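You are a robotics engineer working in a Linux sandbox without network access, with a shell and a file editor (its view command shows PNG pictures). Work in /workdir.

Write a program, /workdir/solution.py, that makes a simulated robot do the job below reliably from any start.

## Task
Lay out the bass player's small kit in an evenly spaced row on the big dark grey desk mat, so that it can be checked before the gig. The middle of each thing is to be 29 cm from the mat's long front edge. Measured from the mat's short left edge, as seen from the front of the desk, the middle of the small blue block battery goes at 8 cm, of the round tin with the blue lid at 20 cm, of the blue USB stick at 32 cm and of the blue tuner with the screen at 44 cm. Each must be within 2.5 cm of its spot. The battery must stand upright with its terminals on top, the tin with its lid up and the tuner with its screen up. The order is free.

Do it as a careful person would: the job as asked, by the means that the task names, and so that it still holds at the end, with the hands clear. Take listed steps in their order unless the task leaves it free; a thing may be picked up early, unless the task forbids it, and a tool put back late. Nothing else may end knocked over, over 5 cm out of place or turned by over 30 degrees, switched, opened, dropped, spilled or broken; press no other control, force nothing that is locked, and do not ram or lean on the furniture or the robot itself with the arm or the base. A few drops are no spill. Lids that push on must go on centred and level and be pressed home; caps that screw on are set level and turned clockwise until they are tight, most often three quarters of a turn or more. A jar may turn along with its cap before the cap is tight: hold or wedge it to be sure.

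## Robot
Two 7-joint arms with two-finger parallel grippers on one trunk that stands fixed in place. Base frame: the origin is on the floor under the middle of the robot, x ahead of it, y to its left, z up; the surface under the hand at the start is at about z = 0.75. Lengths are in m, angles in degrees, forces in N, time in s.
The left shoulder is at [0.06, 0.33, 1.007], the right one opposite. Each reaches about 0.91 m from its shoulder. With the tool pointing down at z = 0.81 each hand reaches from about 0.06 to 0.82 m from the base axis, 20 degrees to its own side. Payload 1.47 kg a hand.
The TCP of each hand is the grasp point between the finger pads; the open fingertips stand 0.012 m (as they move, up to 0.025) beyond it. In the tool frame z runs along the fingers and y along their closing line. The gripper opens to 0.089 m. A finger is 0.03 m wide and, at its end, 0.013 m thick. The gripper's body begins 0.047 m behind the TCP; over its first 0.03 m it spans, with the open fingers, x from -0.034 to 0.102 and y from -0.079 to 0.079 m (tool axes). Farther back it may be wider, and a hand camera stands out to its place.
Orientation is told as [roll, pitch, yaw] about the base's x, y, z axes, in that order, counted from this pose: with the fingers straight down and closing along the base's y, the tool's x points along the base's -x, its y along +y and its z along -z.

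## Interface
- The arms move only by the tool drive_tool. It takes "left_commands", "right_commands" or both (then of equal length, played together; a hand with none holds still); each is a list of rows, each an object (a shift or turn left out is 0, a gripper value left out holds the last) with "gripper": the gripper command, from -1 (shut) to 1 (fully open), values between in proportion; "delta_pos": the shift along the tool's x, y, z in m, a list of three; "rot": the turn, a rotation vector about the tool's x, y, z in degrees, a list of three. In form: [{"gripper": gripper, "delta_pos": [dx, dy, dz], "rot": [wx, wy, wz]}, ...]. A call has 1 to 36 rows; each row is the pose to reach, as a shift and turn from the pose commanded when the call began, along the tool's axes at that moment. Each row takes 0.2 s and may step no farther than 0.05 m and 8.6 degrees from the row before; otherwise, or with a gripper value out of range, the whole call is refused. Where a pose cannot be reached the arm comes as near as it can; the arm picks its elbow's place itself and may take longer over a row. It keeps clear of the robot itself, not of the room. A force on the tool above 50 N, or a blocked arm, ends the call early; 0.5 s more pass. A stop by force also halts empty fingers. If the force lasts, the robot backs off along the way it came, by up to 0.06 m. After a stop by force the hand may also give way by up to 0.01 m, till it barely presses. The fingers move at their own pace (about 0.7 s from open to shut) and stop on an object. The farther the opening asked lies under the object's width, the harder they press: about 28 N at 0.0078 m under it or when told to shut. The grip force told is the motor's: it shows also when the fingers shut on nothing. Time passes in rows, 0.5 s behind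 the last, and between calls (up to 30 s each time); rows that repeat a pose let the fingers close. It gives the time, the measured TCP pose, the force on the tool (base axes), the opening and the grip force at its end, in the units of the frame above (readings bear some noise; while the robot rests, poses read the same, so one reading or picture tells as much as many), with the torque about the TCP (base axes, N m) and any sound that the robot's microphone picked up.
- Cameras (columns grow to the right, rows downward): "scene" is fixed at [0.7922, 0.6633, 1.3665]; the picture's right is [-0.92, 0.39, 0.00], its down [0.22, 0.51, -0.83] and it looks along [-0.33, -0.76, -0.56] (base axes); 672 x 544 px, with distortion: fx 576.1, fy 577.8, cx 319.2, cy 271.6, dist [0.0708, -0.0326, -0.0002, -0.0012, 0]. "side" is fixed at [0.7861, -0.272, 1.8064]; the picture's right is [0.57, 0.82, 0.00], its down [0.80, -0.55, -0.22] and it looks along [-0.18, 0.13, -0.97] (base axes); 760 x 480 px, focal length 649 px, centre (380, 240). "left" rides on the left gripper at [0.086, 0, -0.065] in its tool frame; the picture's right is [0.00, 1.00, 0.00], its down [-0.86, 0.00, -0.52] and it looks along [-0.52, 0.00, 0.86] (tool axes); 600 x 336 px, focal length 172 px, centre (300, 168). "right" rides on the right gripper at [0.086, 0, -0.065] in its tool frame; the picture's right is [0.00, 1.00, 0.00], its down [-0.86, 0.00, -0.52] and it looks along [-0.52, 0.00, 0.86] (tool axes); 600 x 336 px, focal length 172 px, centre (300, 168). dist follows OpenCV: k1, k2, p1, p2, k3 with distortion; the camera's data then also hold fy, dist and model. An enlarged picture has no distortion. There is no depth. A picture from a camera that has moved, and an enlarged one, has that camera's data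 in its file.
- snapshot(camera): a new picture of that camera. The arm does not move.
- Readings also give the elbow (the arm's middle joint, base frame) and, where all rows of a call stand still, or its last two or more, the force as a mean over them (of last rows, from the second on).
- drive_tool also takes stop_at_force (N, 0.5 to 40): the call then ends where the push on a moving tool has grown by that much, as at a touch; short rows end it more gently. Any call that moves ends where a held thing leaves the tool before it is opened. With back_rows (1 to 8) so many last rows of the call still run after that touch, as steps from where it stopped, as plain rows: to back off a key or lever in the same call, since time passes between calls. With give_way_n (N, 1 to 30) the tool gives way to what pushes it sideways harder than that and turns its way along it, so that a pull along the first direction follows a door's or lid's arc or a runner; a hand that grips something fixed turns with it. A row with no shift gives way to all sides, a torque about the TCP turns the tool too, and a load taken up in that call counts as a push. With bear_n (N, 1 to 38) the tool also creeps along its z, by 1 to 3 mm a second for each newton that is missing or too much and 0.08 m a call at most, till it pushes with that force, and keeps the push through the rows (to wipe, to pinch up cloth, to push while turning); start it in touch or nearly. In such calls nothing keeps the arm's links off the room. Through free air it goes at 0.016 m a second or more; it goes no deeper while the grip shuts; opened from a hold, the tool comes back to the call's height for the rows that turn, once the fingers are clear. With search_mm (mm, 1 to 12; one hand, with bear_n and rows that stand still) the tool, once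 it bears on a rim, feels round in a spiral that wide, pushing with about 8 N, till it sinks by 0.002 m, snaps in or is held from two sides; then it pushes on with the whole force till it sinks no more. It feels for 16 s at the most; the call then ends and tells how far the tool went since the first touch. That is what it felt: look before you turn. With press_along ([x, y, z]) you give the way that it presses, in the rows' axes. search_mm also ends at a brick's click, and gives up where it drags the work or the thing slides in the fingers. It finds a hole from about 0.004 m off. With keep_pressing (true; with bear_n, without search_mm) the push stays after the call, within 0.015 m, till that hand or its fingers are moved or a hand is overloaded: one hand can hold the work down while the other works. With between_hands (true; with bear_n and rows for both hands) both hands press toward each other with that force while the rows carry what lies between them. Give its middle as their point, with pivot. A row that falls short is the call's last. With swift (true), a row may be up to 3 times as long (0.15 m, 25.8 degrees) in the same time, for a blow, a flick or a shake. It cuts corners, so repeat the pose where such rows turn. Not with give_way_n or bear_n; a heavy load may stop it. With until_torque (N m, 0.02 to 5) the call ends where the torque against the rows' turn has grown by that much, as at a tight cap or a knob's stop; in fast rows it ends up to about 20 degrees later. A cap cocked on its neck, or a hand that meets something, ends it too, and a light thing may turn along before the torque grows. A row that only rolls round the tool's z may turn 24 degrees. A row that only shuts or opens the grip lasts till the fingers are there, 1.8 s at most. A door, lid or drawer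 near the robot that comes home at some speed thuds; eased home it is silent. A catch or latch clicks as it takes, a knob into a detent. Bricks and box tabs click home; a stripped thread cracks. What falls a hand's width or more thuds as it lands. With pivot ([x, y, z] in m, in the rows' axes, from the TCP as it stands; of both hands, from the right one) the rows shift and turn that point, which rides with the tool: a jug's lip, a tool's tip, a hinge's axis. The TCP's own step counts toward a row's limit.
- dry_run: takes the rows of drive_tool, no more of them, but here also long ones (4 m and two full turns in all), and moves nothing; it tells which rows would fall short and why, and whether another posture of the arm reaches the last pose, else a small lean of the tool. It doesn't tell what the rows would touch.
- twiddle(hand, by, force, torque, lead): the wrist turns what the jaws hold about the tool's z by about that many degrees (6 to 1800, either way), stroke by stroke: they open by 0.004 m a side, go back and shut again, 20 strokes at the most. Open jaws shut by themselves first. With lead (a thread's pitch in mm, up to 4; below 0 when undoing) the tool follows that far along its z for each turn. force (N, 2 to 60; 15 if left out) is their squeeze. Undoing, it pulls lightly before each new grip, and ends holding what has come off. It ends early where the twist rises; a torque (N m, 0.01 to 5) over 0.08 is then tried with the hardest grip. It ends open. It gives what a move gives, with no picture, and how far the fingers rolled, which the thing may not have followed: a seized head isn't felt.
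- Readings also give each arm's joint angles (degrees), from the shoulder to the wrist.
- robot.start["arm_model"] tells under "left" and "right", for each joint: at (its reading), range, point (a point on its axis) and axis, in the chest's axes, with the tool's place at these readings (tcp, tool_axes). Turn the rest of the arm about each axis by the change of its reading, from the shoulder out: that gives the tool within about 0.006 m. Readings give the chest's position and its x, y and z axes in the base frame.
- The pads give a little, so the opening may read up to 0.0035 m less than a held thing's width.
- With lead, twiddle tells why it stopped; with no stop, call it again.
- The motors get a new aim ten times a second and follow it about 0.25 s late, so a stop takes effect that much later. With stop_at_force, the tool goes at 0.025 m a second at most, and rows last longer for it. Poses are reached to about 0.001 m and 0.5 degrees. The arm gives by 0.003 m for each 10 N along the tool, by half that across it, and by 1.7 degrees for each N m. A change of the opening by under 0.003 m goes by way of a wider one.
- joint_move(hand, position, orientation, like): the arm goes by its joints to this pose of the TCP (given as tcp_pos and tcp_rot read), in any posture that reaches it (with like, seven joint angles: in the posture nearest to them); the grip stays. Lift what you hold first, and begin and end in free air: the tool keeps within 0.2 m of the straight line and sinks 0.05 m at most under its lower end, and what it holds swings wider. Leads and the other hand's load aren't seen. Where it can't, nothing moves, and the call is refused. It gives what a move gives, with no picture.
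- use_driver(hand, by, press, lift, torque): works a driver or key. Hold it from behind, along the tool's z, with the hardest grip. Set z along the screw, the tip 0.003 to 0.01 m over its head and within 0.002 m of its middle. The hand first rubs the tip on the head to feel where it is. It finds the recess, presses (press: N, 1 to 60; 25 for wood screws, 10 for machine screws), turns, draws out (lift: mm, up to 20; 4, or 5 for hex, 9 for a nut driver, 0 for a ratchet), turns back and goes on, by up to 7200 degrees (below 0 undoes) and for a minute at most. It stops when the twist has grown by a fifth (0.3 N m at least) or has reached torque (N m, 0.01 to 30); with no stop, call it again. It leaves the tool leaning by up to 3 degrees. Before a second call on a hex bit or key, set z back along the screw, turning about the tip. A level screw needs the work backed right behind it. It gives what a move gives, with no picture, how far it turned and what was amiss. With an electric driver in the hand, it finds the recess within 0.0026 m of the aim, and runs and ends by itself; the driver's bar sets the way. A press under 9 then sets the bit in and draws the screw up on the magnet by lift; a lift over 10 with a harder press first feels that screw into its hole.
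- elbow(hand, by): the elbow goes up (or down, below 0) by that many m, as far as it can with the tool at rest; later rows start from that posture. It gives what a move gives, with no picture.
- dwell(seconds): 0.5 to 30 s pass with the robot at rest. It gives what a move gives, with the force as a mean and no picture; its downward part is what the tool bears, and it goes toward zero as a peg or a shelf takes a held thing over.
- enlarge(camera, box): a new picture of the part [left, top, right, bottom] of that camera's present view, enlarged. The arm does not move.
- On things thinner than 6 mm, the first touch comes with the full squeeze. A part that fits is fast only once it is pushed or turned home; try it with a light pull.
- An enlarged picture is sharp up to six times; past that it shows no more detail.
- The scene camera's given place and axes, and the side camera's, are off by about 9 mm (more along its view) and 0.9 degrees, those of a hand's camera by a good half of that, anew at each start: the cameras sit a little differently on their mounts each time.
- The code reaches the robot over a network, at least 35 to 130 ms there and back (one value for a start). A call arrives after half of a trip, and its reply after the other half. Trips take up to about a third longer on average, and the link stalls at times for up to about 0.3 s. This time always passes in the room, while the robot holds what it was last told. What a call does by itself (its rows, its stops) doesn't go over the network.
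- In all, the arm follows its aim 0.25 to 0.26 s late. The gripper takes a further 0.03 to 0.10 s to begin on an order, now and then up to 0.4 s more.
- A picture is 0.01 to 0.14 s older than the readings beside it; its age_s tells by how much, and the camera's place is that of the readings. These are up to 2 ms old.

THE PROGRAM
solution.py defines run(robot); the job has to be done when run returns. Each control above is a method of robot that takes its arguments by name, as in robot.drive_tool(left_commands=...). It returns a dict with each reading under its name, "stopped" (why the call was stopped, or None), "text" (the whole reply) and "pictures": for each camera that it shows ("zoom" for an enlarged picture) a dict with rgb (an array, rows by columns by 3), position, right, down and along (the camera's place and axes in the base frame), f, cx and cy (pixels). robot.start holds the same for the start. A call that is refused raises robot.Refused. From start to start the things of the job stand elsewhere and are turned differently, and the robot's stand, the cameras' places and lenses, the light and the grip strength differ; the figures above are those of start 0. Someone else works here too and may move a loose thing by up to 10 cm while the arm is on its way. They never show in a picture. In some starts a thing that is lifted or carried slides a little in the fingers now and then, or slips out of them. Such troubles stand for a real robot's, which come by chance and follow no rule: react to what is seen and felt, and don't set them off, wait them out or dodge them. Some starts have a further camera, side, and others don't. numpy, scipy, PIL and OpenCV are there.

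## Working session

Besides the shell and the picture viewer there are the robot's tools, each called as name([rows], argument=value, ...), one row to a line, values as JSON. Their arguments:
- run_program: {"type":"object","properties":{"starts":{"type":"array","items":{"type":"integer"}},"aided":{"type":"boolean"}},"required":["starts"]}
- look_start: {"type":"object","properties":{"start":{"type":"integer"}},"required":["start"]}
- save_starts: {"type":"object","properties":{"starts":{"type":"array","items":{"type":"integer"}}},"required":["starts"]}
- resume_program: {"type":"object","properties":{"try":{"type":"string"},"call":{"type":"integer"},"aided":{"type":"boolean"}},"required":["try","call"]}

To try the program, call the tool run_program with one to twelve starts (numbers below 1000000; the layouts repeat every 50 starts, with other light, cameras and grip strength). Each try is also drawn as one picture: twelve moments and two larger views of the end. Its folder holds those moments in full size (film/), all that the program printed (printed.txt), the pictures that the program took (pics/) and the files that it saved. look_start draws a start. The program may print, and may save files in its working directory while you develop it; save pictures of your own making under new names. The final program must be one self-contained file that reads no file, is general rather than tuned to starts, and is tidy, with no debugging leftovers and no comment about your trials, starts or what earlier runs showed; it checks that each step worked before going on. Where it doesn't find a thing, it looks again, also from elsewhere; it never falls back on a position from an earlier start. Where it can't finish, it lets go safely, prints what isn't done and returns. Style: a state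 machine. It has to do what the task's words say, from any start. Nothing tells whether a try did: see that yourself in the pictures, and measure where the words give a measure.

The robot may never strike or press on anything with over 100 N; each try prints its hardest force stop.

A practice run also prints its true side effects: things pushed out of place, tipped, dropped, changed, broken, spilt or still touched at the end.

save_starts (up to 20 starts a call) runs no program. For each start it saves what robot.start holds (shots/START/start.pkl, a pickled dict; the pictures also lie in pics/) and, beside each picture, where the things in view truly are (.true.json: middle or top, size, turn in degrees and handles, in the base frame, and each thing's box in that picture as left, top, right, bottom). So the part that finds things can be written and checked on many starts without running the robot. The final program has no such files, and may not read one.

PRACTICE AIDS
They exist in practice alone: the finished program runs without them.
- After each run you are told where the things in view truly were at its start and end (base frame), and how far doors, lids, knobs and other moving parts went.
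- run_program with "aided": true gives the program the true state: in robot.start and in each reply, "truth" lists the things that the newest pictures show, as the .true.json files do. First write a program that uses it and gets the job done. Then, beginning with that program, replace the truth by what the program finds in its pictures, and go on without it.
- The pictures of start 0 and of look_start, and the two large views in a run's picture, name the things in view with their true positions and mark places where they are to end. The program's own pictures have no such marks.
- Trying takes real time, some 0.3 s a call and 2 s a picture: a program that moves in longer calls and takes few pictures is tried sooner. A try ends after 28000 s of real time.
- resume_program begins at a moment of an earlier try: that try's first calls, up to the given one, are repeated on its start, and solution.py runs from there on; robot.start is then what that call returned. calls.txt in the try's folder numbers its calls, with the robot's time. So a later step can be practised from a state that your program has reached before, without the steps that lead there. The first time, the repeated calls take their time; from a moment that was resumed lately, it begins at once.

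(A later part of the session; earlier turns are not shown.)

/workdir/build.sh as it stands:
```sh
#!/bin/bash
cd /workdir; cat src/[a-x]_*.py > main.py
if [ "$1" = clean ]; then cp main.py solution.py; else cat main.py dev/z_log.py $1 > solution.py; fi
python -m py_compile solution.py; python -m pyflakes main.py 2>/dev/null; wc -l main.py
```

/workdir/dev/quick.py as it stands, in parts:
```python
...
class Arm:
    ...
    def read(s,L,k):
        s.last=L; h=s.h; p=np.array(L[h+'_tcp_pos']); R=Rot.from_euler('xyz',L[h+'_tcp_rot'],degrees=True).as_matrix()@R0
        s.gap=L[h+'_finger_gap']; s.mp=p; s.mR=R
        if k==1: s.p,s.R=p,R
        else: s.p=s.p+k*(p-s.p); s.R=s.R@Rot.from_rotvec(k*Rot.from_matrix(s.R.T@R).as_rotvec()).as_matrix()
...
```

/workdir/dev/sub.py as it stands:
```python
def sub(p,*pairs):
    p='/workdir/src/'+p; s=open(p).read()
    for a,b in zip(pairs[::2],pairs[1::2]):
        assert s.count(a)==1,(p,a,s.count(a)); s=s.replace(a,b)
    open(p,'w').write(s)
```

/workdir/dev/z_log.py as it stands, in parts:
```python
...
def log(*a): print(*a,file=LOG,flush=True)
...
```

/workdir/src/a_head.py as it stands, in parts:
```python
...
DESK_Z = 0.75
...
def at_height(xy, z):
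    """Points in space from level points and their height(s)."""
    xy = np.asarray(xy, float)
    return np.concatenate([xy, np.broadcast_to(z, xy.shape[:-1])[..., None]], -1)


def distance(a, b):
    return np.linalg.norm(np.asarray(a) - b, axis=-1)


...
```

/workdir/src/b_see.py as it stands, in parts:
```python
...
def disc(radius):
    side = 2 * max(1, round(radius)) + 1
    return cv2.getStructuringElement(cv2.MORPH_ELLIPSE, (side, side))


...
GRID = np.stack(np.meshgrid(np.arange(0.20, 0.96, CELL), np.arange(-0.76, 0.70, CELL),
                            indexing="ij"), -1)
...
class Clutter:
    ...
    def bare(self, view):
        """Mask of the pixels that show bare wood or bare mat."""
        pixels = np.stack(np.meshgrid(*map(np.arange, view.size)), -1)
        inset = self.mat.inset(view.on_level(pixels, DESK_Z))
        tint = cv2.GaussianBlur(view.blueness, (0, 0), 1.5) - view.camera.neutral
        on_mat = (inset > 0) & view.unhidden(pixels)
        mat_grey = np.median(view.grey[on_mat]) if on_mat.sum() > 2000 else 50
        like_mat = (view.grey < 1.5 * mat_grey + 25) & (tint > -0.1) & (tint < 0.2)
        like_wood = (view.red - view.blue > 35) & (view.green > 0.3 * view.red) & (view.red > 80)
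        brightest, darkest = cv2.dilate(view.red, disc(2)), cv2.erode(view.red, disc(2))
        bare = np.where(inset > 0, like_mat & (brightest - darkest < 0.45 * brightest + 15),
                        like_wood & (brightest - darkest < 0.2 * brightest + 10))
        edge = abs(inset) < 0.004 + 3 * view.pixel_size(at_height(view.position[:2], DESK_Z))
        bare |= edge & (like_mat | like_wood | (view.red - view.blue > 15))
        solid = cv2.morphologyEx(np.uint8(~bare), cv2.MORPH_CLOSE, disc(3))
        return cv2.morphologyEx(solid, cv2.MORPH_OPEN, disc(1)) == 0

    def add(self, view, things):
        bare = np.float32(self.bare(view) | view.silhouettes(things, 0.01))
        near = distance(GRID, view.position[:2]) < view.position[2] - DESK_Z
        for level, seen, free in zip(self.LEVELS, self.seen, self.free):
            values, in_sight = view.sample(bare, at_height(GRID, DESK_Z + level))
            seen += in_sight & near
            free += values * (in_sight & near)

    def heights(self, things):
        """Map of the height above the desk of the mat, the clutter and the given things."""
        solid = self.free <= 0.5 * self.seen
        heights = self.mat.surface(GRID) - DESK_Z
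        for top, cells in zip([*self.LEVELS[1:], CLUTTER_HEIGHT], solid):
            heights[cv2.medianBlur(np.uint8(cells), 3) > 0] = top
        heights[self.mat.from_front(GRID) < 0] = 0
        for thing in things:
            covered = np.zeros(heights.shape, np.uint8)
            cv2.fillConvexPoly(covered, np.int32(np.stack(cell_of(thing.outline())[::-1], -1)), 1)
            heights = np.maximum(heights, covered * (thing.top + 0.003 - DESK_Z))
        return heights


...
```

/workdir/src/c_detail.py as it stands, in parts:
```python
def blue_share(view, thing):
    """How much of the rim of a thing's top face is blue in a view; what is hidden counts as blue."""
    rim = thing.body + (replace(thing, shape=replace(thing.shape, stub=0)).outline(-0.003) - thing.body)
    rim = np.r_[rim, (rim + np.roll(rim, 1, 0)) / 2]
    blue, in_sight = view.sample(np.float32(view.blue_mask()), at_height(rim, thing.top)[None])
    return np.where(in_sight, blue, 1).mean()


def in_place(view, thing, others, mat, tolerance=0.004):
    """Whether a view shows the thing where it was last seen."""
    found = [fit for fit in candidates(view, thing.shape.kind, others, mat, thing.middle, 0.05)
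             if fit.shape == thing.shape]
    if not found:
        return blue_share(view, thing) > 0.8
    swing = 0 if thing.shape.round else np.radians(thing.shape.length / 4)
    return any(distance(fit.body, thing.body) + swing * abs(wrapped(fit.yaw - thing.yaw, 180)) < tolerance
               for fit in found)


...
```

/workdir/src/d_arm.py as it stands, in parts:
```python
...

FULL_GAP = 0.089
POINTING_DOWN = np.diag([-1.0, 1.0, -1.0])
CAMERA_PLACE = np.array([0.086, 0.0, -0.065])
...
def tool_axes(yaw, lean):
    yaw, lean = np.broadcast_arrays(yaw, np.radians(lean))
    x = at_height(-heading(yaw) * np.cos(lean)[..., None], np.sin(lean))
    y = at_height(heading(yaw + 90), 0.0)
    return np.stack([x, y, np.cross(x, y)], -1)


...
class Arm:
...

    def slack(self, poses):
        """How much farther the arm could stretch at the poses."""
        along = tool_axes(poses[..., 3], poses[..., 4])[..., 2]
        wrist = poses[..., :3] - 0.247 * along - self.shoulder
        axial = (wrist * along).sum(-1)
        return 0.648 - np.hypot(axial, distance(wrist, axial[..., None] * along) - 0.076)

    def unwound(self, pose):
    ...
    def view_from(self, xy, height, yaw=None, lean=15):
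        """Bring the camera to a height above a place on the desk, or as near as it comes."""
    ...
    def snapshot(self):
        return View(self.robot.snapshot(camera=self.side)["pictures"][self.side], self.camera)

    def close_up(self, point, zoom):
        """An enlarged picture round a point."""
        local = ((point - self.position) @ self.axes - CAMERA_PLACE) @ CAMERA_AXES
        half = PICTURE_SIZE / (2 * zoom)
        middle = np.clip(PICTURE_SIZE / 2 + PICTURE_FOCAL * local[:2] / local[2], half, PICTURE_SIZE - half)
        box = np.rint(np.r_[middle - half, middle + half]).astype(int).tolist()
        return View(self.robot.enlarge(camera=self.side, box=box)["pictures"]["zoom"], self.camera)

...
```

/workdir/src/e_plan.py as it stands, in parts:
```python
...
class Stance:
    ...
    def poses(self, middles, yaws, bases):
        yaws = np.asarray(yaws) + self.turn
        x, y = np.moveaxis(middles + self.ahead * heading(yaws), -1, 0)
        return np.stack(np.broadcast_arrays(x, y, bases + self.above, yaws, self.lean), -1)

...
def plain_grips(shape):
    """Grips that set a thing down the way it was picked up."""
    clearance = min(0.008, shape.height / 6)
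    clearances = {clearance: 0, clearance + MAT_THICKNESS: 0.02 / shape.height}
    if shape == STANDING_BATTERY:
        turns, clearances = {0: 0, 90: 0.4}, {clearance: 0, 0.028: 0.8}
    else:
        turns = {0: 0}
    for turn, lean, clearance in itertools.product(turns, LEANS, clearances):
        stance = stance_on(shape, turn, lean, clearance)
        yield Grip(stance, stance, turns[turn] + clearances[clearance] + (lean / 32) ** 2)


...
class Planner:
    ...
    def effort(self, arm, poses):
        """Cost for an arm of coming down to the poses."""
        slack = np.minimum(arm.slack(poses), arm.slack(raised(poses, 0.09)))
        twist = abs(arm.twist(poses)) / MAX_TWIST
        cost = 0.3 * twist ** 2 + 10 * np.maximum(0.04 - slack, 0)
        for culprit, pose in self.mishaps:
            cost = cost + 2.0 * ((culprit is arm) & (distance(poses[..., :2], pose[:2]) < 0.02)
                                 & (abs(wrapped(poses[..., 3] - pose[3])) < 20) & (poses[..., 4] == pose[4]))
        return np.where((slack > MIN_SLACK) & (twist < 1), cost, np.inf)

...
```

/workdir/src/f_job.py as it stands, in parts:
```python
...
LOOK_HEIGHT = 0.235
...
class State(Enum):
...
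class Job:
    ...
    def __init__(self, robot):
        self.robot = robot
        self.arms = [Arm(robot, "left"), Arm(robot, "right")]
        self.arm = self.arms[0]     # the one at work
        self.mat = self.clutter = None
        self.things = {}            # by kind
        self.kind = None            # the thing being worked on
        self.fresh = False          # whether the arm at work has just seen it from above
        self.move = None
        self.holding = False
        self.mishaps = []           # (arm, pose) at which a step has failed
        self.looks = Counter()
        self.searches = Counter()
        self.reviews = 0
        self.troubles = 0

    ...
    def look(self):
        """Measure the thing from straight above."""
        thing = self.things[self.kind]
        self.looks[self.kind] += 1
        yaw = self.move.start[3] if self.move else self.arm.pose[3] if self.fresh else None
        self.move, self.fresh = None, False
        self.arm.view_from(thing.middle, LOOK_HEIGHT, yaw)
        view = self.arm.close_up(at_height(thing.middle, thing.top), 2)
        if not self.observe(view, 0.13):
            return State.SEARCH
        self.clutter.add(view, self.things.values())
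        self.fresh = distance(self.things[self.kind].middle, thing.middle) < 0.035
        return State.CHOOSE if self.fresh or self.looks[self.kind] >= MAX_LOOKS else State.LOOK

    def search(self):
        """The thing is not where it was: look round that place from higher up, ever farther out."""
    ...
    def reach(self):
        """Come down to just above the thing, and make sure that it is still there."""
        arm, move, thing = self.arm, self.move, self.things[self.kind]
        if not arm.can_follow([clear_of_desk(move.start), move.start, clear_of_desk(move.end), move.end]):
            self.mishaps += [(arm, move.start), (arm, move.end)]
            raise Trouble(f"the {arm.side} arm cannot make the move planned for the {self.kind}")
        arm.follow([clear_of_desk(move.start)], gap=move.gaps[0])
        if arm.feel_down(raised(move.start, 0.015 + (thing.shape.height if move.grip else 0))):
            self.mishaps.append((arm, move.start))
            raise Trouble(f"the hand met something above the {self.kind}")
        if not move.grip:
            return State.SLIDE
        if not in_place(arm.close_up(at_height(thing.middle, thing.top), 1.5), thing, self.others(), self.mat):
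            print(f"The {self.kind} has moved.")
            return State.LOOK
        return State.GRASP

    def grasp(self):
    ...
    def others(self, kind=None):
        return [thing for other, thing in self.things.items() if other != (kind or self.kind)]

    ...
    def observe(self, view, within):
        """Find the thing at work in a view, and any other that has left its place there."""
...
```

View /workdir/v/a.png

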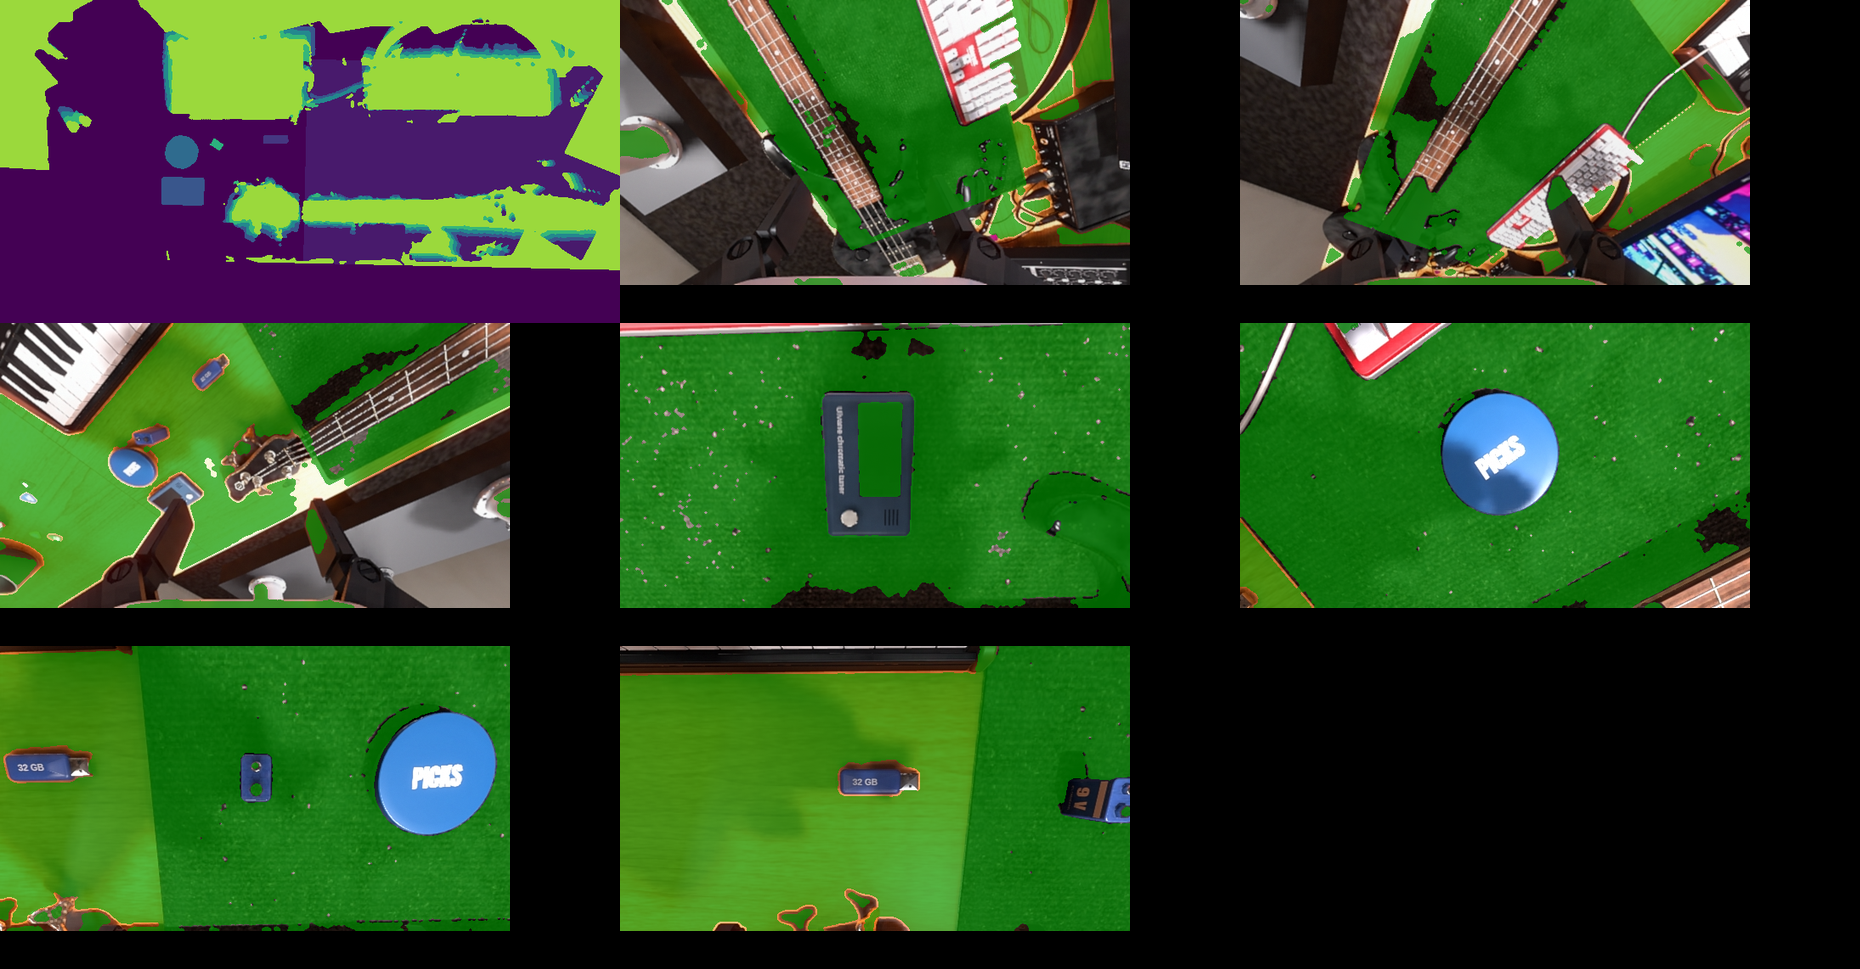

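```bash
cd /workdir && python - <<'E'
exec(open('dev/sub.py').read())
sub('b_see.py','(tint > -0.1) & (tint < 0.2)','(tint > -0.07 - 2.5 / (view.grey + 1)) & (tint < 0.2)',
'''        near = distance(GRID, view.position[:2]) < view.position[2] - DESK_Z
''','''        slant = distance(GRID, view.position[:2]) / (view.position[2] - DESK_Z)
        weight = np.where(slant < 1.3, (1 + slant ** 2) ** -3, 0)
''','''            seen += in_sight & near
            free += values * (in_sight & near)
''','''            seen += in_sight * weight
            free += in_sight * weight * values
''','''            heights[cv2.medianBlur(np.uint8(cells), 3) > 0] = top
''','''            heights[cv2.morphologyEx(cv2.medianBlur(np.uint8(cells), 3), cv2.MORPH_CLOSE, disc(3)) > 0] = top
''')
sub('c_detail.py','mat, thing.middle, 0.05)','mat, thing.middle, 0.12)','''    if not found:
        return blue_share(view, thing) > 0.8''','''    if not found:       # glare or a finger may have spoilt its outline
        return blue_share(view, thing) > 0.65''')
sub('d_arm.py','''    def slack(self, poses):
        """How much farther the arm could stretch at the poses."""
        along = tool_axes(poses[..., 3], poses[..., 4])[..., 2]
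        wrist = poses[..., :3] - 0.247 * along - self.shoulder
        axial = (wrist * along).sum(-1)
        return 0.648 - np.hypot(axial, distance(wrist, axial[..., None] * along) - 0.076)
''','''    def wrist(self, poses):
        """The way from the shoulder to the wrist, along the tool and across it."""
        along = tool_axes(poses[..., 3], poses[..., 4])[..., 2]
        way = poses[..., :3] - 0.247 * along - self.shoulder
        axial = (way * along).sum(-1)
        return axial, distance(way, axial[..., None] * along) - 0.076

    def slack(self, poses):
        """How much farther the arm could stretch at the poses."""
        return UPPER_ARM + FOREARM - np.hypot(*self.wrist(poses))

    def bend(self, poses):
        """Roughly the wrist's bend at the poses; a straight wrist steers badly."""
        axial, radial = self.wrist(poses)
        span = np.hypot(axial, radial)
        forearm = np.arccos(np.clip((FOREARM ** 2 + span ** 2 - UPPER_ARM ** 2) / (2 * FOREARM * span), -1, 1))
        return np.degrees(np.arctan2(radial, axial) - forearm) - 12
''','FULL_GAP = 0.089\n','UPPER_ARM, FOREARM = 0.297, 0.351\nFULL_GAP = 0.089\n')
sub('e_plan.py','cost = 0.3 * twist ** 2 + 10 * np.maximum(0.04 - slack, 0)','cost = 0.3 * twist ** 2 + 10 * np.maximum(0.04 - slack, 0) + 0.15 * np.maximum(10 - arm.bend(poses), 0)',
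'(lean / 32) ** 2)','(lean / 28) ** 3)')
sub('f_job.py','''        thing = self.things[self.kind]
        self.looks[self.kind] += 1
''','''        before = self.things[self.kind]
        self.looks[self.kind] += 1
''','''        self.arm.view_from(thing.middle, LOOK_HEIGHT, yaw)
        view = self.arm.close_up(at_height(thing.middle, thing.top), 2)
        if not self.observe(view, 0.13):
            return State.SEARCH
        self.clutter.add(view, self.things.values())
        self.fresh = distance(self.things[self.kind].middle, thing.middle) < 0.035
''','''        self.arm.view_from(before.middle, LOOK_HEIGHT, yaw)
        wide = self.arm.snapshot()
        self.observe(wide, 0.15)
        thing = self.things[self.kind]
        if not self.observe(self.arm.close_up(at_height(thing.middle, thing.top), 2.5), 0.06):
            return State.SEARCH
        self.clutter.add(wide, self.things.values())
        shift = distance(self.things[self.kind].middle, before.middle)
        self.fresh, self.doubted = shift < 0.035, self.doubted and shift < 0.003
''','''        if not in_place(arm.close_up(at_height(thing.middle, thing.top), 1.5), thing, self.others(), self.mat):
            print(f"The {self.kind} has moved.")
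            return State.LOOK
        return State.GRASP
''','''        view = arm.close_up(at_height(thing.middle, thing.top), 1.5)
        if in_place(view, thing, self.others(), self.mat, 0.004) or (self.doubted and blue_share(view, thing) > 0.3):
            self.doubted = False
            return State.GRASP
        self.doubted = True
        return State.LOOK
''','''        self.move = None
        self.holding = False
''','''        self.doubted = False        # whether it seemed to have moved, though a closer look found it had not
        self.move = None
        self.holding = False
''','''        self.searches = Counter()
''','')
sub('c_detail.py','mat, tolerance=0.004','mat, tolerance')
E
cat > /tmp/sum.py <<'E'
import sys,re,glob,numpy as np
for d in sys.argv[1:]:
    print('==',d); out=[]; E=[]
    for l in open(d+'/log.txt'):
        l=l.rstrip()
        if l.startswith('  plan'):
            m=re.match(r'  plan (.*?) (left|right) \[(.*?)\] \[(.*?)\] strain (\S+) (\[.*?\]) (\w*)',l); a,b=[np.array(x.split(),float) for x in (m[3],m[4])]
            last='%s %s (%.3f,%.3f) y%d l%d -> (%.3f,%.3f) y%d l%d s%s %s'%(m[1],m[2][0],*a[:2],a[3]%360,a[4],*b[:2],b[3]%360,b[4],m[5],m[7])
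        elif l.startswith(('GRASP','SLIDE')): out.append(('  ' if l[0]=='G' else '  ')+last)
        elif l.startswith(('SEARCH','RECOVER','REVIEW')) or 'TROUBLE' in l or 'OUT OF' in l or 'REFUSED' in l or ' dry' in l: out.append('    '+l.strip()[:150])
        elif l.startswith('  est') and 'err' in l:
            m=re.search(r'est (.*?) \[.* h (\S+) misfit (\S+) (\w+) err \[(.*?)\] (\S+) tilt (\S+)',l); e=np.array(m[5].split(),float); E.append(abs(e).max())
            if abs(e).max()>3.5 or (abs(int(m[6]))>6 and m[1]!='tin') or m[4]!='True' or float(m[7])>2 or float(m[3])>.7: out.append('      '+l.strip())
        elif l.startswith('  mat'): out.append(l[:75])
    T=open(d+'/log.txt').read()
    print('\n'.join(out)); print('  looks',T.count('\nLOOK'),'reach',T.count('\nREACH'),'grasp',T.count('\nGRASP'),'median err',np.median(E) if E else '', 'min j6',min(int(m.split()[5]) for m in re.findall(r'gap \S+ \S+ \[(.*?)\]',T)))
E
./build.sh
```

```text
1325 main.py
```

run_program(starts=[1,4,10,13,22,7], aided=true)

```text
start 1: the program ran to its end; ended at 222 s after 113 calls; force stops 0; side effects: none; picture: runs/011_start1/film.png
truly, at the start (base frame, m): block battery middle [0.629, 0.201, 0.774], turned -169.0 degrees; desk mat top [0.61, -0.3, 0.755], turned -90.0 degrees; pick tin middle [0.6, 0.27, 0.76], turned -90.0 degrees; usb stick middle [0.63, 0.05, 0.754], turned -90.0 degrees; chromatic tuner middle [0.506, 0.285, 0.758], turned -90.0 degrees; g string middle [0.479, -0.439, 0.81], slid to 0.0 (shut 0.0, open 0.002); d string middle [0.465, -0.44, 0.81], slid to 0.0 (shut 0.0, open 0.002); a string middle [0.451, -0.441, 0.81], slid to -0.0 (shut 0.0, open 0.002); e string middle [0.436, -0.442, 0.81], slid to -0.0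 (shut 0.0, open 0.002); a tuning key middle [0.419, 0.101, 0.773], turned to -0.0 degrees (shut 0.0, open 540.0); alt key middle [0.719, -0.233, 0.782], slid to -0.0 (shut 0.0, open 0.004); space bar middle [0.719, -0.304, 0.782], slid to -0.0 (shut 0.0, open 0.004); system key middle [0.719, -0.209, 0.782], slid to -0.0 (shut 0.0, open 0.004); ribbed desk mat middle [0.572, -0.422, 0.752], turned -91.0 degrees; d tuning key middle [0.506, 0.112, 0.773], turned to 0.0 degrees (shut 0.0, open 540.0); tuner power button middle [0.492, 0.251, 0.77], slid to -0.0 (shut 0.0, open 0.002)
truly, at the end (base frame, m): block battery middle [0.62, -0.099, 0.779], turned 179.0 degrees; desk mat top [0.61, -0.3, 0.755], turned -90.0 degrees; pick tin middle [0.62, -0.219, 0.765], turned -76.0 degrees; usb stick middle [0.619, -0.339, 0.759], turned 179.0 degrees; chromatic tuner middle [0.618, -0.459, 0.763], turned 179.0 degrees; bass guitar middle [0.458, -0.399, 0.783], turned -91.0 degrees; neck pickup knob middle [0.558, -0.772, 0.805], turned to 300.0 degrees (shut 0.0, open 300.0); g string middle [0.479, -0.439, 0.81], slid to 0.0 (shut 0.0, open 0.002); d string middle [0.465, -0.44, 0.81], slid to 0.0 (shut 0.0, open 0.002); a string middle [0.451, -0.441, 0.81], slid to -0.0 (shut 0.0, open 0.002); e string middle [0.436, -0.442, 0.81], slid to -0.0 (shut 0.0, open 0.002); guitar pick middle [0.565, -0.812, 0.798], turned 90.0 degrees; tuner power button middle [0.584, -0.444, 0.775], slid to -0.0 (shut 0.0, open 0.002); keypad full stop key middle [0.719, -0.573, 0.782], slid to -0.0 (shut 0.0, open 0.004); bridge pickup knob middle [0.578, -0.848, 0.805], turned to 300.0 degrees (shut 0.0, open 300.0); keypad enter key middle [0.728, -0.592, 0.782], slid to -0.0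 (shut 0.0, open 0.004)
truly, parts that move: g string slides from 0 (shut) to 2 (open) mm: 0 at the start, 0 to 0 on the way, 0 at the end; d string slides from 0 (shut) to 2 (open) mm: 0 at the start, 0 to 0 on the way, 0 at the end; a string slides from 0 (shut) to 2 (open) mm: -0 at the start, -0 to -0 on the way, -0 at the end; e string slides from 0 (shut) to 2 (open) mm: -0 at the start, -0 to -0 on the way, -0 at the end; a tuning key turns from 0 (shut) to 540 (open) degrees: -0 at the start, -0 to -0 on the way, -0 at the end; alt key slides from 0 (shut) to 4 (open) mm: -0 at the start, -0 to -0 on the way, -0 at the end; space bar slides from 0 (shut) to 4 (open) mm: -0 at the start, -0 to -0 on the way, -0 at the end; system key slides from 0 (shut) to 4 (open) mm: -0 at the start, -0 to -0 on the way, -0 at the end
The tuner is 43.8 cm from the mat's left edge and 28.7 cm from its front edge.
The USB stick is 31.8 cm from the mat's left edge and 28.6 cm from its front edge.
The tin is 19.7 cm from the mat's left edge and 28.5 cm from its front edge.
The battery is 7.7 cm from the mat's left edge and 28.2 cm from its front edge.

start 4: the program ran to its end; ended at 357 s after 188 calls; force stops 0; side effects: none; picture: runs/011_start4/film.png
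truly, at the start (base frame, m): block battery middle [0.715, 0.203, 0.774], turned -23.0 degrees; desk mat top [0.71, -0.3, 0.755], turned -90.0 degrees; pick tin middle [0.7, 0.27, 0.76], turned -90.0 degrees; usb stick middle [0.73, 0.05, 0.754], turned -90.0 degrees; chromatic tuner middle [0.572, 0.26, 0.758], turned -90.0 degrees; e string middle [0.536, -0.442, 0.81], slid to -0.0 (shut 0.0, open 0.002); a string middle [0.551, -0.441, 0.81], slid to -0.0 (shut 0.0, open 0.002); d string middle [0.565, -0.44, 0.81], slid to 0.0 (shut 0.0, open 0.002); g string middle [0.579, -0.439, 0.81], slid to 0.0 (shut 0.0, open 0.002); pick middle [0.701, 0.635, 0.751], turned 112.0 degrees; pick middle [0.735, 0.658, 0.751], turned 9.0 degrees; slop bowl middle [0.72, 0.805, 0.779], turned -90.0 degrees; e tuning key middle [0.508, 0.049, 0.773], turned to -0.0 degrees (shut 0.0, open 540.0); ribbed desk mat middle [0.672, -0.422, 0.752], turned -91.0 degrees; g tuning key middle [0.619, 0.057, 0.773], turned to 0.0 degrees (shut 0.0, open 540.0); pick middle [0.796, 0.546, 0.75], turned 147.0 degrees
truly, at the end (base frame, m): block battery middle [0.722, -0.099, 0.779], turned -31.0 degrees; desk mat top [0.71, -0.3, 0.755], turned -90.0 degrees; pick tin middle [0.721, -0.219, 0.765], turned -48.0 degrees; usb stick middle [0.719, -0.339, 0.759], turned -1.0 degrees; chromatic tuner middle [0.719, -0.458, 0.763], turned -166.0 degrees; bass guitar middle [0.558, -0.399, 0.783], turned -91.0 degrees; e string middle [0.536, -0.442, 0.81], slid to -0.0 (shut 0.0, open 0.002); a string middle [0.551, -0.441, 0.81], slid to -0.0 (shut 0.0, open 0.002); d string middle [0.565, -0.44, 0.81], slid to 0.0 (shut 0.0, open 0.002); g string middle [0.579, -0.439, 0.81],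 slid to 0.0 (shut 0.0, open 0.002); guitar pick middle [0.467, -0.796, 0.798], turned -160.0 degrees; neck pickup knob middle [0.658, -0.772, 0.805], turned to 300.0 degrees (shut 0.0, open 300.0); pick middle [0.701, 0.635, 0.751], turned 112.0 degrees; tuner power button middle [0.682, -0.452, 0.775], slid to -0.0 (shut 0.0, open 0.002); pick middle [0.735, 0.658, 0.751], turned 9.0 degrees; ribbed desk mat middle [0.672, -0.422, 0.752], turned -91.0 degrees
truly, parts that move: e string slides from 0 (shut) to 2 (open) mm: -0 at the start, -0 to -0 on the way, -0 at the end; a string slides from 0 (shut) to 2 (open) mm: -0 at the start, -0 to -0 on the way, -0 at the end; d string slides from 0 (shut) to 2 (open) mm: 0 at the start, 0 to 0 on the way, 0 at the end; g string slides from 0 (shut) to 2 (open) mm: 0 at the start, 0 to 0 on the way, 0 at the end; e tuning key turns from 0 (shut) to 540 (open) degrees: -0 at the start, -0 to -0 on the way, -0 at the end; g tuning key turns from 0 (shut) to 540 (open) degrees: 0 at the start, 0 to 0 on the way, 0 at the end; neck pickup knob turns from 0 (shut) to 300 (open) degrees: 300 at the start, 300 to 300 on the way, 300 at the end; bridge pickup knob turns from 0 (shut) to 300 (open) degrees: 300 at the start, 300 to 300 on the way, 300 at the end
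The tuner is 43.6 cm from the mat's left edge and 28.7 cm from its front edge.
The USB stick is 31.7 cm from the mat's left edge and 28.5 cm from its front edge.
The tin is 19.7 cm from the mat's left edge and 28.5 cm from its front edge.
The battery is 7.7 cm from the mat's left edge and 28.3 cm from its front edge.

start 10: the program ran to its end; ended at 377 s after 213 calls; force stops 0; side effects: none; picture: runs/011_start10/film.png
truly, at the start (base frame, m): block battery middle [0.743, 0.243, 0.774], turned 63.0 degrees; desk mat top [0.71, -0.25, 0.755], turned -90.0 degrees; pick tin middle [0.7, 0.32, 0.76], turned -90.0 degrees; usb stick middle [0.73, 0.1, 0.754], turned -90.0 degrees; chromatic tuner middle [0.539, 0.348, 0.758], turned -90.0 degrees; e string middle [0.536, -0.392, 0.81], slid to -0.0 (shut 0.0, open 0.002); a string middle [0.551, -0.391, 0.81], slid to -0.0 (shut 0.0, open 0.002); d string middle [0.565, -0.39, 0.81], slid to 0.0 (shut 0.0, open 0.002); g string middle [0.579, -0.389, 0.81], slid to 0.0 (shut 0.0, open 0.002); e tuning key middle [0.508, 0.099, 0.773], turned to -0.0 degrees (shut 0.0, open 540.0); a tuning key middle [0.519, 0.151, 0.773], turned to -0.0 degrees (shut 0.0, open 540.0); g tuning key middle [0.619, 0.107, 0.773], turned to 0.0 degrees (shut 0.0, open 540.0); ribbed desk mat middle [0.672, -0.372, 0.752], turned -91.0 degrees; d tuning key middle [0.606, 0.162, 0.773], turned to 0.0 degrees (shut 0.0, open 540.0); tuner power button middle [0.525, 0.314, 0.77], slid to -0.0 (shut 0.0, open 0.002)
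truly, at the end (base frame, m): block battery middle [0.724, -0.05, 0.779], turned -1.0 degrees; desk mat top [0.71, -0.25, 0.755], turned -90.0 degrees; pick tin middle [0.72, -0.169, 0.765], turned -123.0 degrees; usb stick middle [0.72, -0.288, 0.759], turned 179.0 degrees; chromatic tuner middle [0.717, -0.409, 0.763], turned 179.0 degrees; bass guitar middle [0.558, -0.349, 0.783], turned -91.0 degrees; guitar pick middle [0.467, -0.746, 0.798], turned -160.0 degrees; neck pickup knob middle [0.658, -0.722, 0.805], turned to 300.0 degrees (shut 0.0, open 300.0); guitar pick middle [0.665, -0.762, 0.798], turned 90.0 degrees; e string middle [0.536, -0.392, 0.81], slid to -0.0 (shut 0.0, open 0.002); a string middle [0.551, -0.391, 0.81], slid to -0.0 (shut 0.0, open 0.002); d string middle [0.565, -0.39, 0.81], slid to 0.0 (shut 0.0, open 0.002); g string middle [0.579, -0.389, 0.81], slid to 0.0 (shut 0.0, open 0.002); bridge pickup knob middle [0.678, -0.798, 0.805], turned to 300.0 degrees (shut 0.0, open 300.0); tone knob middle [0.653, -0.825, 0.805], turned to 300.0 degrees (shut 0.0, open 300.0); primary mouse button middle [0.767, -0.711, 0.777], slid to -0.0 (shut 0.0, open 0.001)
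truly, parts that move: e string slides from 0 (shut) to 2 (open) mm: -0 at the start, -0 to -0 on the way, -0 at the end; a string slides from 0 (shut) to 2 (open) mm: -0 at the start, -0 to -0 on the way, -0 at the end; d string slides from 0 (shut) to 2 (open) mm: 0 at the start, 0 to 0 on the way, 0 at the end; g string slides from 0 (shut) to 2 (open) mm: 0 at the start, 0 to 0 on the way, 0 at the end; e tuning key turns from 0 (shut) to 540 (open) degrees: -0 at the start, -0 to -0 on the way, -0 at the end; a tuning key turns from 0 (shut) to 540 (open) degrees: -0 at the start, -0 to -0 on the way, -0 at the end; g tuning key turns from 0 (shut) to 540 (open) degrees: 0 at the start, 0 to 0 on the way, 0 at the end; d tuning key turns from 0 (shut) to 540 (open) degrees: 0 at the start, 0 to 0 on the way, 0 at the end
The tuner is 43.8 cm from the mat's left edge and 28.6 cm from its front edge.
The USB stick is 31.7 cm from the mat's left edge and 28.6 cm from its front edge.
The tin is 19.8 cm from the mat's left edge and 28.4 cm from its front edge.
The battery is 7.8 cm from the mat's left edge and 28.4 cm from its front edge.

start 13: the program ran to its end; ended at 305 s after 168 calls; force stops 0; side effects: none; picture: runs/011_start13/film.png
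truly, at the start (base frame, m): block battery middle [0.68, 0.25, 0.774], turned -90.0 degrees; desk mat top [0.66, -0.2, 0.755], turned -90.0 degrees; pick tin middle [0.65, 0.37, 0.76], turned -90.0 degrees; usb stick middle [0.68, 0.15, 0.754], turned -90.0 degrees; chromatic tuner middle [0.545, 0.361, 0.758], turned -90.0 degrees; e string middle [0.486, -0.342, 0.81], slid to -0.0 (shut 0.0, open 0.002); a string middle [0.501, -0.341, 0.81], slid to -0.0 (shut 0.0, open 0.002); d string middle [0.515, -0.34, 0.81], slid to 0.0 (shut 0.0, open 0.002); g string middle [0.529, -0.339, 0.81], slid to 0.0 (shut 0.0, open 0.002); ribbed desk mat middle [0.622, -0.322, 0.752], turned -91.0 degrees; pick middle [0.651, 0.735, 0.751], turned 112.0 degrees; e tuning key middle [0.458, 0.149, 0.773], turned to -0.0 degrees (shut 0.0, open 540.0); space bar middle [0.769, -0.204, 0.782], slid to -0.0 (shut 0.0, open 0.004); alt key middle [0.769, -0.133, 0.782], slid to -0.0 (shut 0.0, open 0.004); system key middle [0.769, -0.109, 0.782], slid to -0.0 (shut 0.0, open 0.004); second alt key middle [0.769, -0.275, 0.782], slid to -0.0 (shut 0.0, open 0.004)
truly, at the end (base frame, m): block battery middle [0.67, 0.0, 0.779], turned 179.0 degrees; desk mat top [0.66, -0.2, 0.755], turned -90.0 degrees; pick tin middle [0.671, -0.12, 0.765], turned -121.0 degrees; usb stick middle [0.669, -0.239, 0.759], turned 179.0 degrees; chromatic tuner middle [0.667, -0.36, 0.763], turned 179.0 degrees; neck pickup knob middle [0.608, -0.672, 0.805], turned to 300.0 degrees (shut 0.0, open 300.0); bass guitar middle [0.508, -0.299, 0.783], turned -91.0 degrees; guitar pick middle [0.417, -0.696, 0.798], turned -160.0 degrees; guitar pick middle [0.615, -0.712, 0.798], turned 90.0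 degrees; tone knob middle [0.603, -0.775, 0.805], turned to 300.0 degrees (shut 0.0, open 300.0); primary mouse button middle [0.717, -0.661, 0.777], slid to -0.0 (shut 0.0, open 0.001); pick middle [0.651, 0.735, 0.751], turned 112.0 degrees; scroll wheel middle [0.73, -0.664, 0.777], turned to 0.0 degrees (shut 0.0, open 360.0); computer mouse middle [0.716, -0.692, 0.774], turned 64.0 degrees; secondary mouse button middle [0.74, -0.672, 0.777], slid to -0.0 (shut 0.0, open 0.001); pick middle [0.685, 0.758, 0.751], turned 9.0 degrees
truly, parts that move: e string slides from 0 (shut) to 2 (open) mm: -0 at the start, -0 to -0 on the way, -0 at the end; a string slides from 0 (shut) to 2 (open) mm: -0 at the start, -0 to -0 on the way, -0 at the end; d string slides from 0 (shut) to 2 (open) mm: 0 at the start, 0 to 0 on the way, 0 at the end; g string slides from 0 (shut) to 2 (open) mm: 0 at the start, 0 to 0 on the way, 0 at the end; e tuning key turns from 0 (shut) to 540 (open) degrees: -0 at the start, -0 to -0 on the way, -0 at the end; space bar slides from 0 (shut) to 4 (open) mm: -0 at the start, -0 to -0 on the way, -0 at the end; alt key slides from 0 (shut) to 4 (open) mm: -0 at the start, -0 to -0 on the way, -0 at the end; system key slides from 0 (shut) to 4 (open) mm: -0 at the start, -0 to -0 on the way, -0 at the end
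CARRY: the USB stick has slipped
The tuner is 43.8 cm from the mat's left edge and 28.5 cm from its front edge.
The USB stick is 31.8 cm from the mat's left edge and 28.5 cm from its front edge.
The tin is 19.8 cm from the mat's left edge and 28.5 cm from its front edge.
The battery is 7.8 cm from the mat's left edge and 28.2 cm from its front edge.

start 22: the program ran to its end; ended at 373 s after 206 calls; force stops 0; side effects: none; picture: runs/011_start22/film.png
truly, at the start (base frame, m): block battery middle [0.731, 0.201, 0.774], turned 109.0 degrees; desk mat top [0.71, -0.3, 0.755], turned -90.0 degrees; pick tin middle [0.7, 0.27, 0.76], turned -90.0 degrees; usb stick middle [0.73, 0.05, 0.754], turned -90.0 degrees; chromatic tuner middle [0.542, 0.303, 0.758], turned -90.0 degrees; e string middle [0.536, -0.442, 0.81], slid to -0.0 (shut 0.0, open 0.002); a string middle [0.551, -0.441, 0.81], slid to -0.0 (shut 0.0, open 0.002); d string middle [0.565, -0.44, 0.81], slid to 0.0 (shut 0.0, open 0.002); g string middle [0.579, -0.439, 0.81], slid to 0.0 (shut 0.0, open 0.002); ribbed desk mat middle [0.672, -0.422, 0.752], turned -91.0 degrees; space bar middle [0.819, -0.304, 0.782], slid to -0.0 (shut 0.0, open 0.004); alt key middle [0.819, -0.233, 0.782], slid to -0.0 (shut 0.0, open 0.004); system key middle [0.819, -0.209, 0.782], slid to -0.0 (shut 0.0, open 0.004); second alt key middle [0.819, -0.375, 0.782], slid to -0.0 (shut 0.0, open 0.004); control key middle [0.819, -0.185, 0.782], slid to -0.0 (shut 0.0, open 0.004); v key middle [0.838, -0.283, 0.782], slid to -0.0 (shut 0.0, open 0.004)
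truly, at the end (base frame, m): block battery middle [0.722, -0.1, 0.779], turned 149.0 degrees; desk mat top [0.71, -0.3, 0.755], turned -90.0 degrees; pick tin middle [0.72, -0.217, 0.765], turned -71.0 degrees; usb stick middle [0.718, -0.339, 0.759], turned -2.0 degrees; chromatic tuner middle [0.719, -0.458, 0.763], turned 179.0 degrees; bass guitar middle [0.558, -0.399, 0.783], turned -91.0 degrees; e string middle [0.536, -0.442, 0.81], slid to -0.0 (shut 0.0, open 0.002); a string middle [0.551, -0.441, 0.81], slid to -0.0 (shut 0.0, open 0.002); d string middle [0.565, -0.44, 0.81], slid to 0.0 (shut 0.0, open 0.002); g string middle [0.579, -0.439, 0.81], slid to 0.0 (shut 0.0, open 0.002); guitar pick middle [0.467, -0.796, 0.798], turned -160.0 degrees; neck pickup knob middle [0.658, -0.772, 0.805], turned to 300.0 degrees (shut 0.0, open 300.0); guitar pick middle [0.665, -0.812, 0.798], turned 90.0 degrees; pick middle [0.701, 0.635, 0.751], turned 112.0 degrees; tuner power button middle [0.685, -0.444, 0.775], slid to -0.0 (shut 0.0, open 0.002); pick middle [0.735, 0.658, 0.751], turned 9.0 degrees
truly, parts that move: e string slides from 0 (shut) to 2 (open) mm: -0 at the start, -0 to -0 on the way, -0 at the end; a string slides from 0 (shut) to 2 (open) mm: -0 at the start, -0 to -0 on the way, -0 at the end; d string slides from 0 (shut) to 2 (open) mm: 0 at the start, 0 to 0 on the way, 0 at the end; g string slides from 0 (shut) to 2 (open) mm: 0 at the start, 0 to 0 on the way, 0 at the end; space bar slides from 0 (shut) to 4 (open) mm: -0 at the start, -0 to -0 on the way, -0 at the end; alt key slides from 0 (shut) to 4 (open) mm: -0 at the start, -0 to -0 on the way, -0 at the end; system key slides from 0 (shut) to 4 (open) mm: -0 at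 the start, -0 to -0 on the way, -0 at the end; second alt key slides from 0 (shut) to 4 (open) mm: -0 at the start, -0 to -0 on the way, -0 at the end
CARRY: the tuner has slipped
CARRY: stopped in row 14 (left hand): the held thing left the tool; the commanded pose is now the measured one
The tuner is 43.6 cm from the mat's left edge and 28.7 cm from its front edge.
The USB stick is 31.8 cm from the mat's left edge and 28.4 cm from its front edge.
The tin is 19.5 cm from the mat's left edge and 28.4 cm from its front edge.
The battery is 7.7 cm from the mat's left edge and 28.3 cm from its front edge.

start 7: the program ran to its end; ended at 219 s after 83 calls; force stops 0; side effects: none; picture: runs/011_start7/film.png
truly, at the start (base frame, m): block battery middle [0.622, 0.234, 0.774], turned -82.0 degrees; desk mat top [0.61, -0.25, 0.755], turned -90.0 degrees; pick tin middle [0.6, 0.32, 0.76], turned -90.0 degrees; usb stick middle [0.63, 0.1, 0.754], turned -90.0 degrees; chromatic tuner middle [0.463, 0.338, 0.758], turned -90.0 degrees; a tuning key middle [0.419, 0.151, 0.773], turned to -0.0 degrees (shut 0.0, open 540.0); d tuning key middle [0.506, 0.162, 0.773], turned to 0.0 degrees (shut 0.0, open 540.0); e tuning key middle [0.408, 0.099, 0.773], turned to -0.0 degrees (shut 0.0, open 540.0); g tuning key middle [0.519, 0.107, 0.773], turned to 0.0 degrees (shut 0.0, open 540.0); tuner power button middle [0.449, 0.304, 0.77], slid to -0.0 (shut 0.0, open 0.002); pick tin lid middle [0.6, 0.32, 0.769], turned -90.0 degrees; e string middle [0.436, -0.392, 0.81], slid to -0.0 (shut 0.0, open 0.002); a string middle [0.451, -0.391, 0.81], slid to -0.0 (shut 0.0, open 0.002); d string middle [0.465, -0.39, 0.81], slid to 0.0 (shut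 0.0, open 0.002); g string middle [0.479, -0.389, 0.81], slid to 0.0 (shut 0.0, open 0.002); treble d piano key middle [0.742, 0.17, 0.777], slid to -0.0 (shut 0.0, open 0.006)
truly, at the end (base frame, m): block battery middle [0.622, 0.234, 0.774], turned -82.0 degrees; desk mat top [0.61, -0.25, 0.755], turned -90.0 degrees; pick tin middle [0.6, 0.32, 0.76], turned -90.0 degrees; usb stick middle [0.63, 0.1, 0.754], turned -90.0 degrees; chromatic tuner middle [0.463, 0.338, 0.758], turned -90.0 degrees; neck pickup knob middle [0.558, -0.722, 0.805], turned to 300.0 degrees (shut 0.0, open 300.0); bass guitar middle [0.458, -0.349, 0.783], turned -91.0 degrees; guitar pick middle [0.565, -0.762, 0.798], turned 90.0 degrees; bridge pickup knob middle [0.578, -0.798, 0.805], turned to 300.0 degrees (shut 0.0, open 300.0); pick middle [0.601, 0.685, 0.751], turned 112.0 degrees; tone knob middle [0.553, -0.825, 0.805], turned to 300.0 degrees (shut 0.0, open 300.0); guitar pick middle [0.367, -0.746, 0.798], turned -160.0 degrees; primary mouse button middle [0.667, -0.711, 0.777], slid to -0.0 (shut 0.0, open 0.001); pick middle [0.635, 0.708, 0.751], turned 9.0 degrees; g string middle [0.479, -0.389, 0.81], slid to 0.0 (shut 0.0, open 0.002); d string middle [0.465, -0.39, 0.81], slid to 0.0 (shut 0.0, open 0.002)
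truly, parts that move: a tuning key turns from 0 (shut) to 540 (open) degrees: -0 at the start, -0 to -0 on the way, -0 at the end; d tuning key turns from 0 (shut) to 540 (open) degrees: 0 at the start, 0 to 0 on the way, 0 at the end; e tuning key turns from 0 (shut) to 540 (open) degrees: -0 at the start, -0 to -0 on the way, -0 at the end; g tuning key turns from 0 (shut) to 540 (open) degrees: 0 at the start, 0 to 0 on the way, 0 at the end; tuner power button slides from 0 (shut) to 2 (open) mm: -0 at the start, -0 to -0 on the way, -0 at the end; e string slides from 0 (shut) to 2 (open) mm: -0 at the start, -0 to -0 on the way, -0 at the end; a string slides from 0 (shut) to 2 (open) mm: -0 at the start, -0 to -0 on the way, -0 at the end; d string slides from 0 (shut) to 2 (open) mm: 0 at the start, 0 to 0 on the way, 0 at the end
Not done: the mat could not be measured.
```

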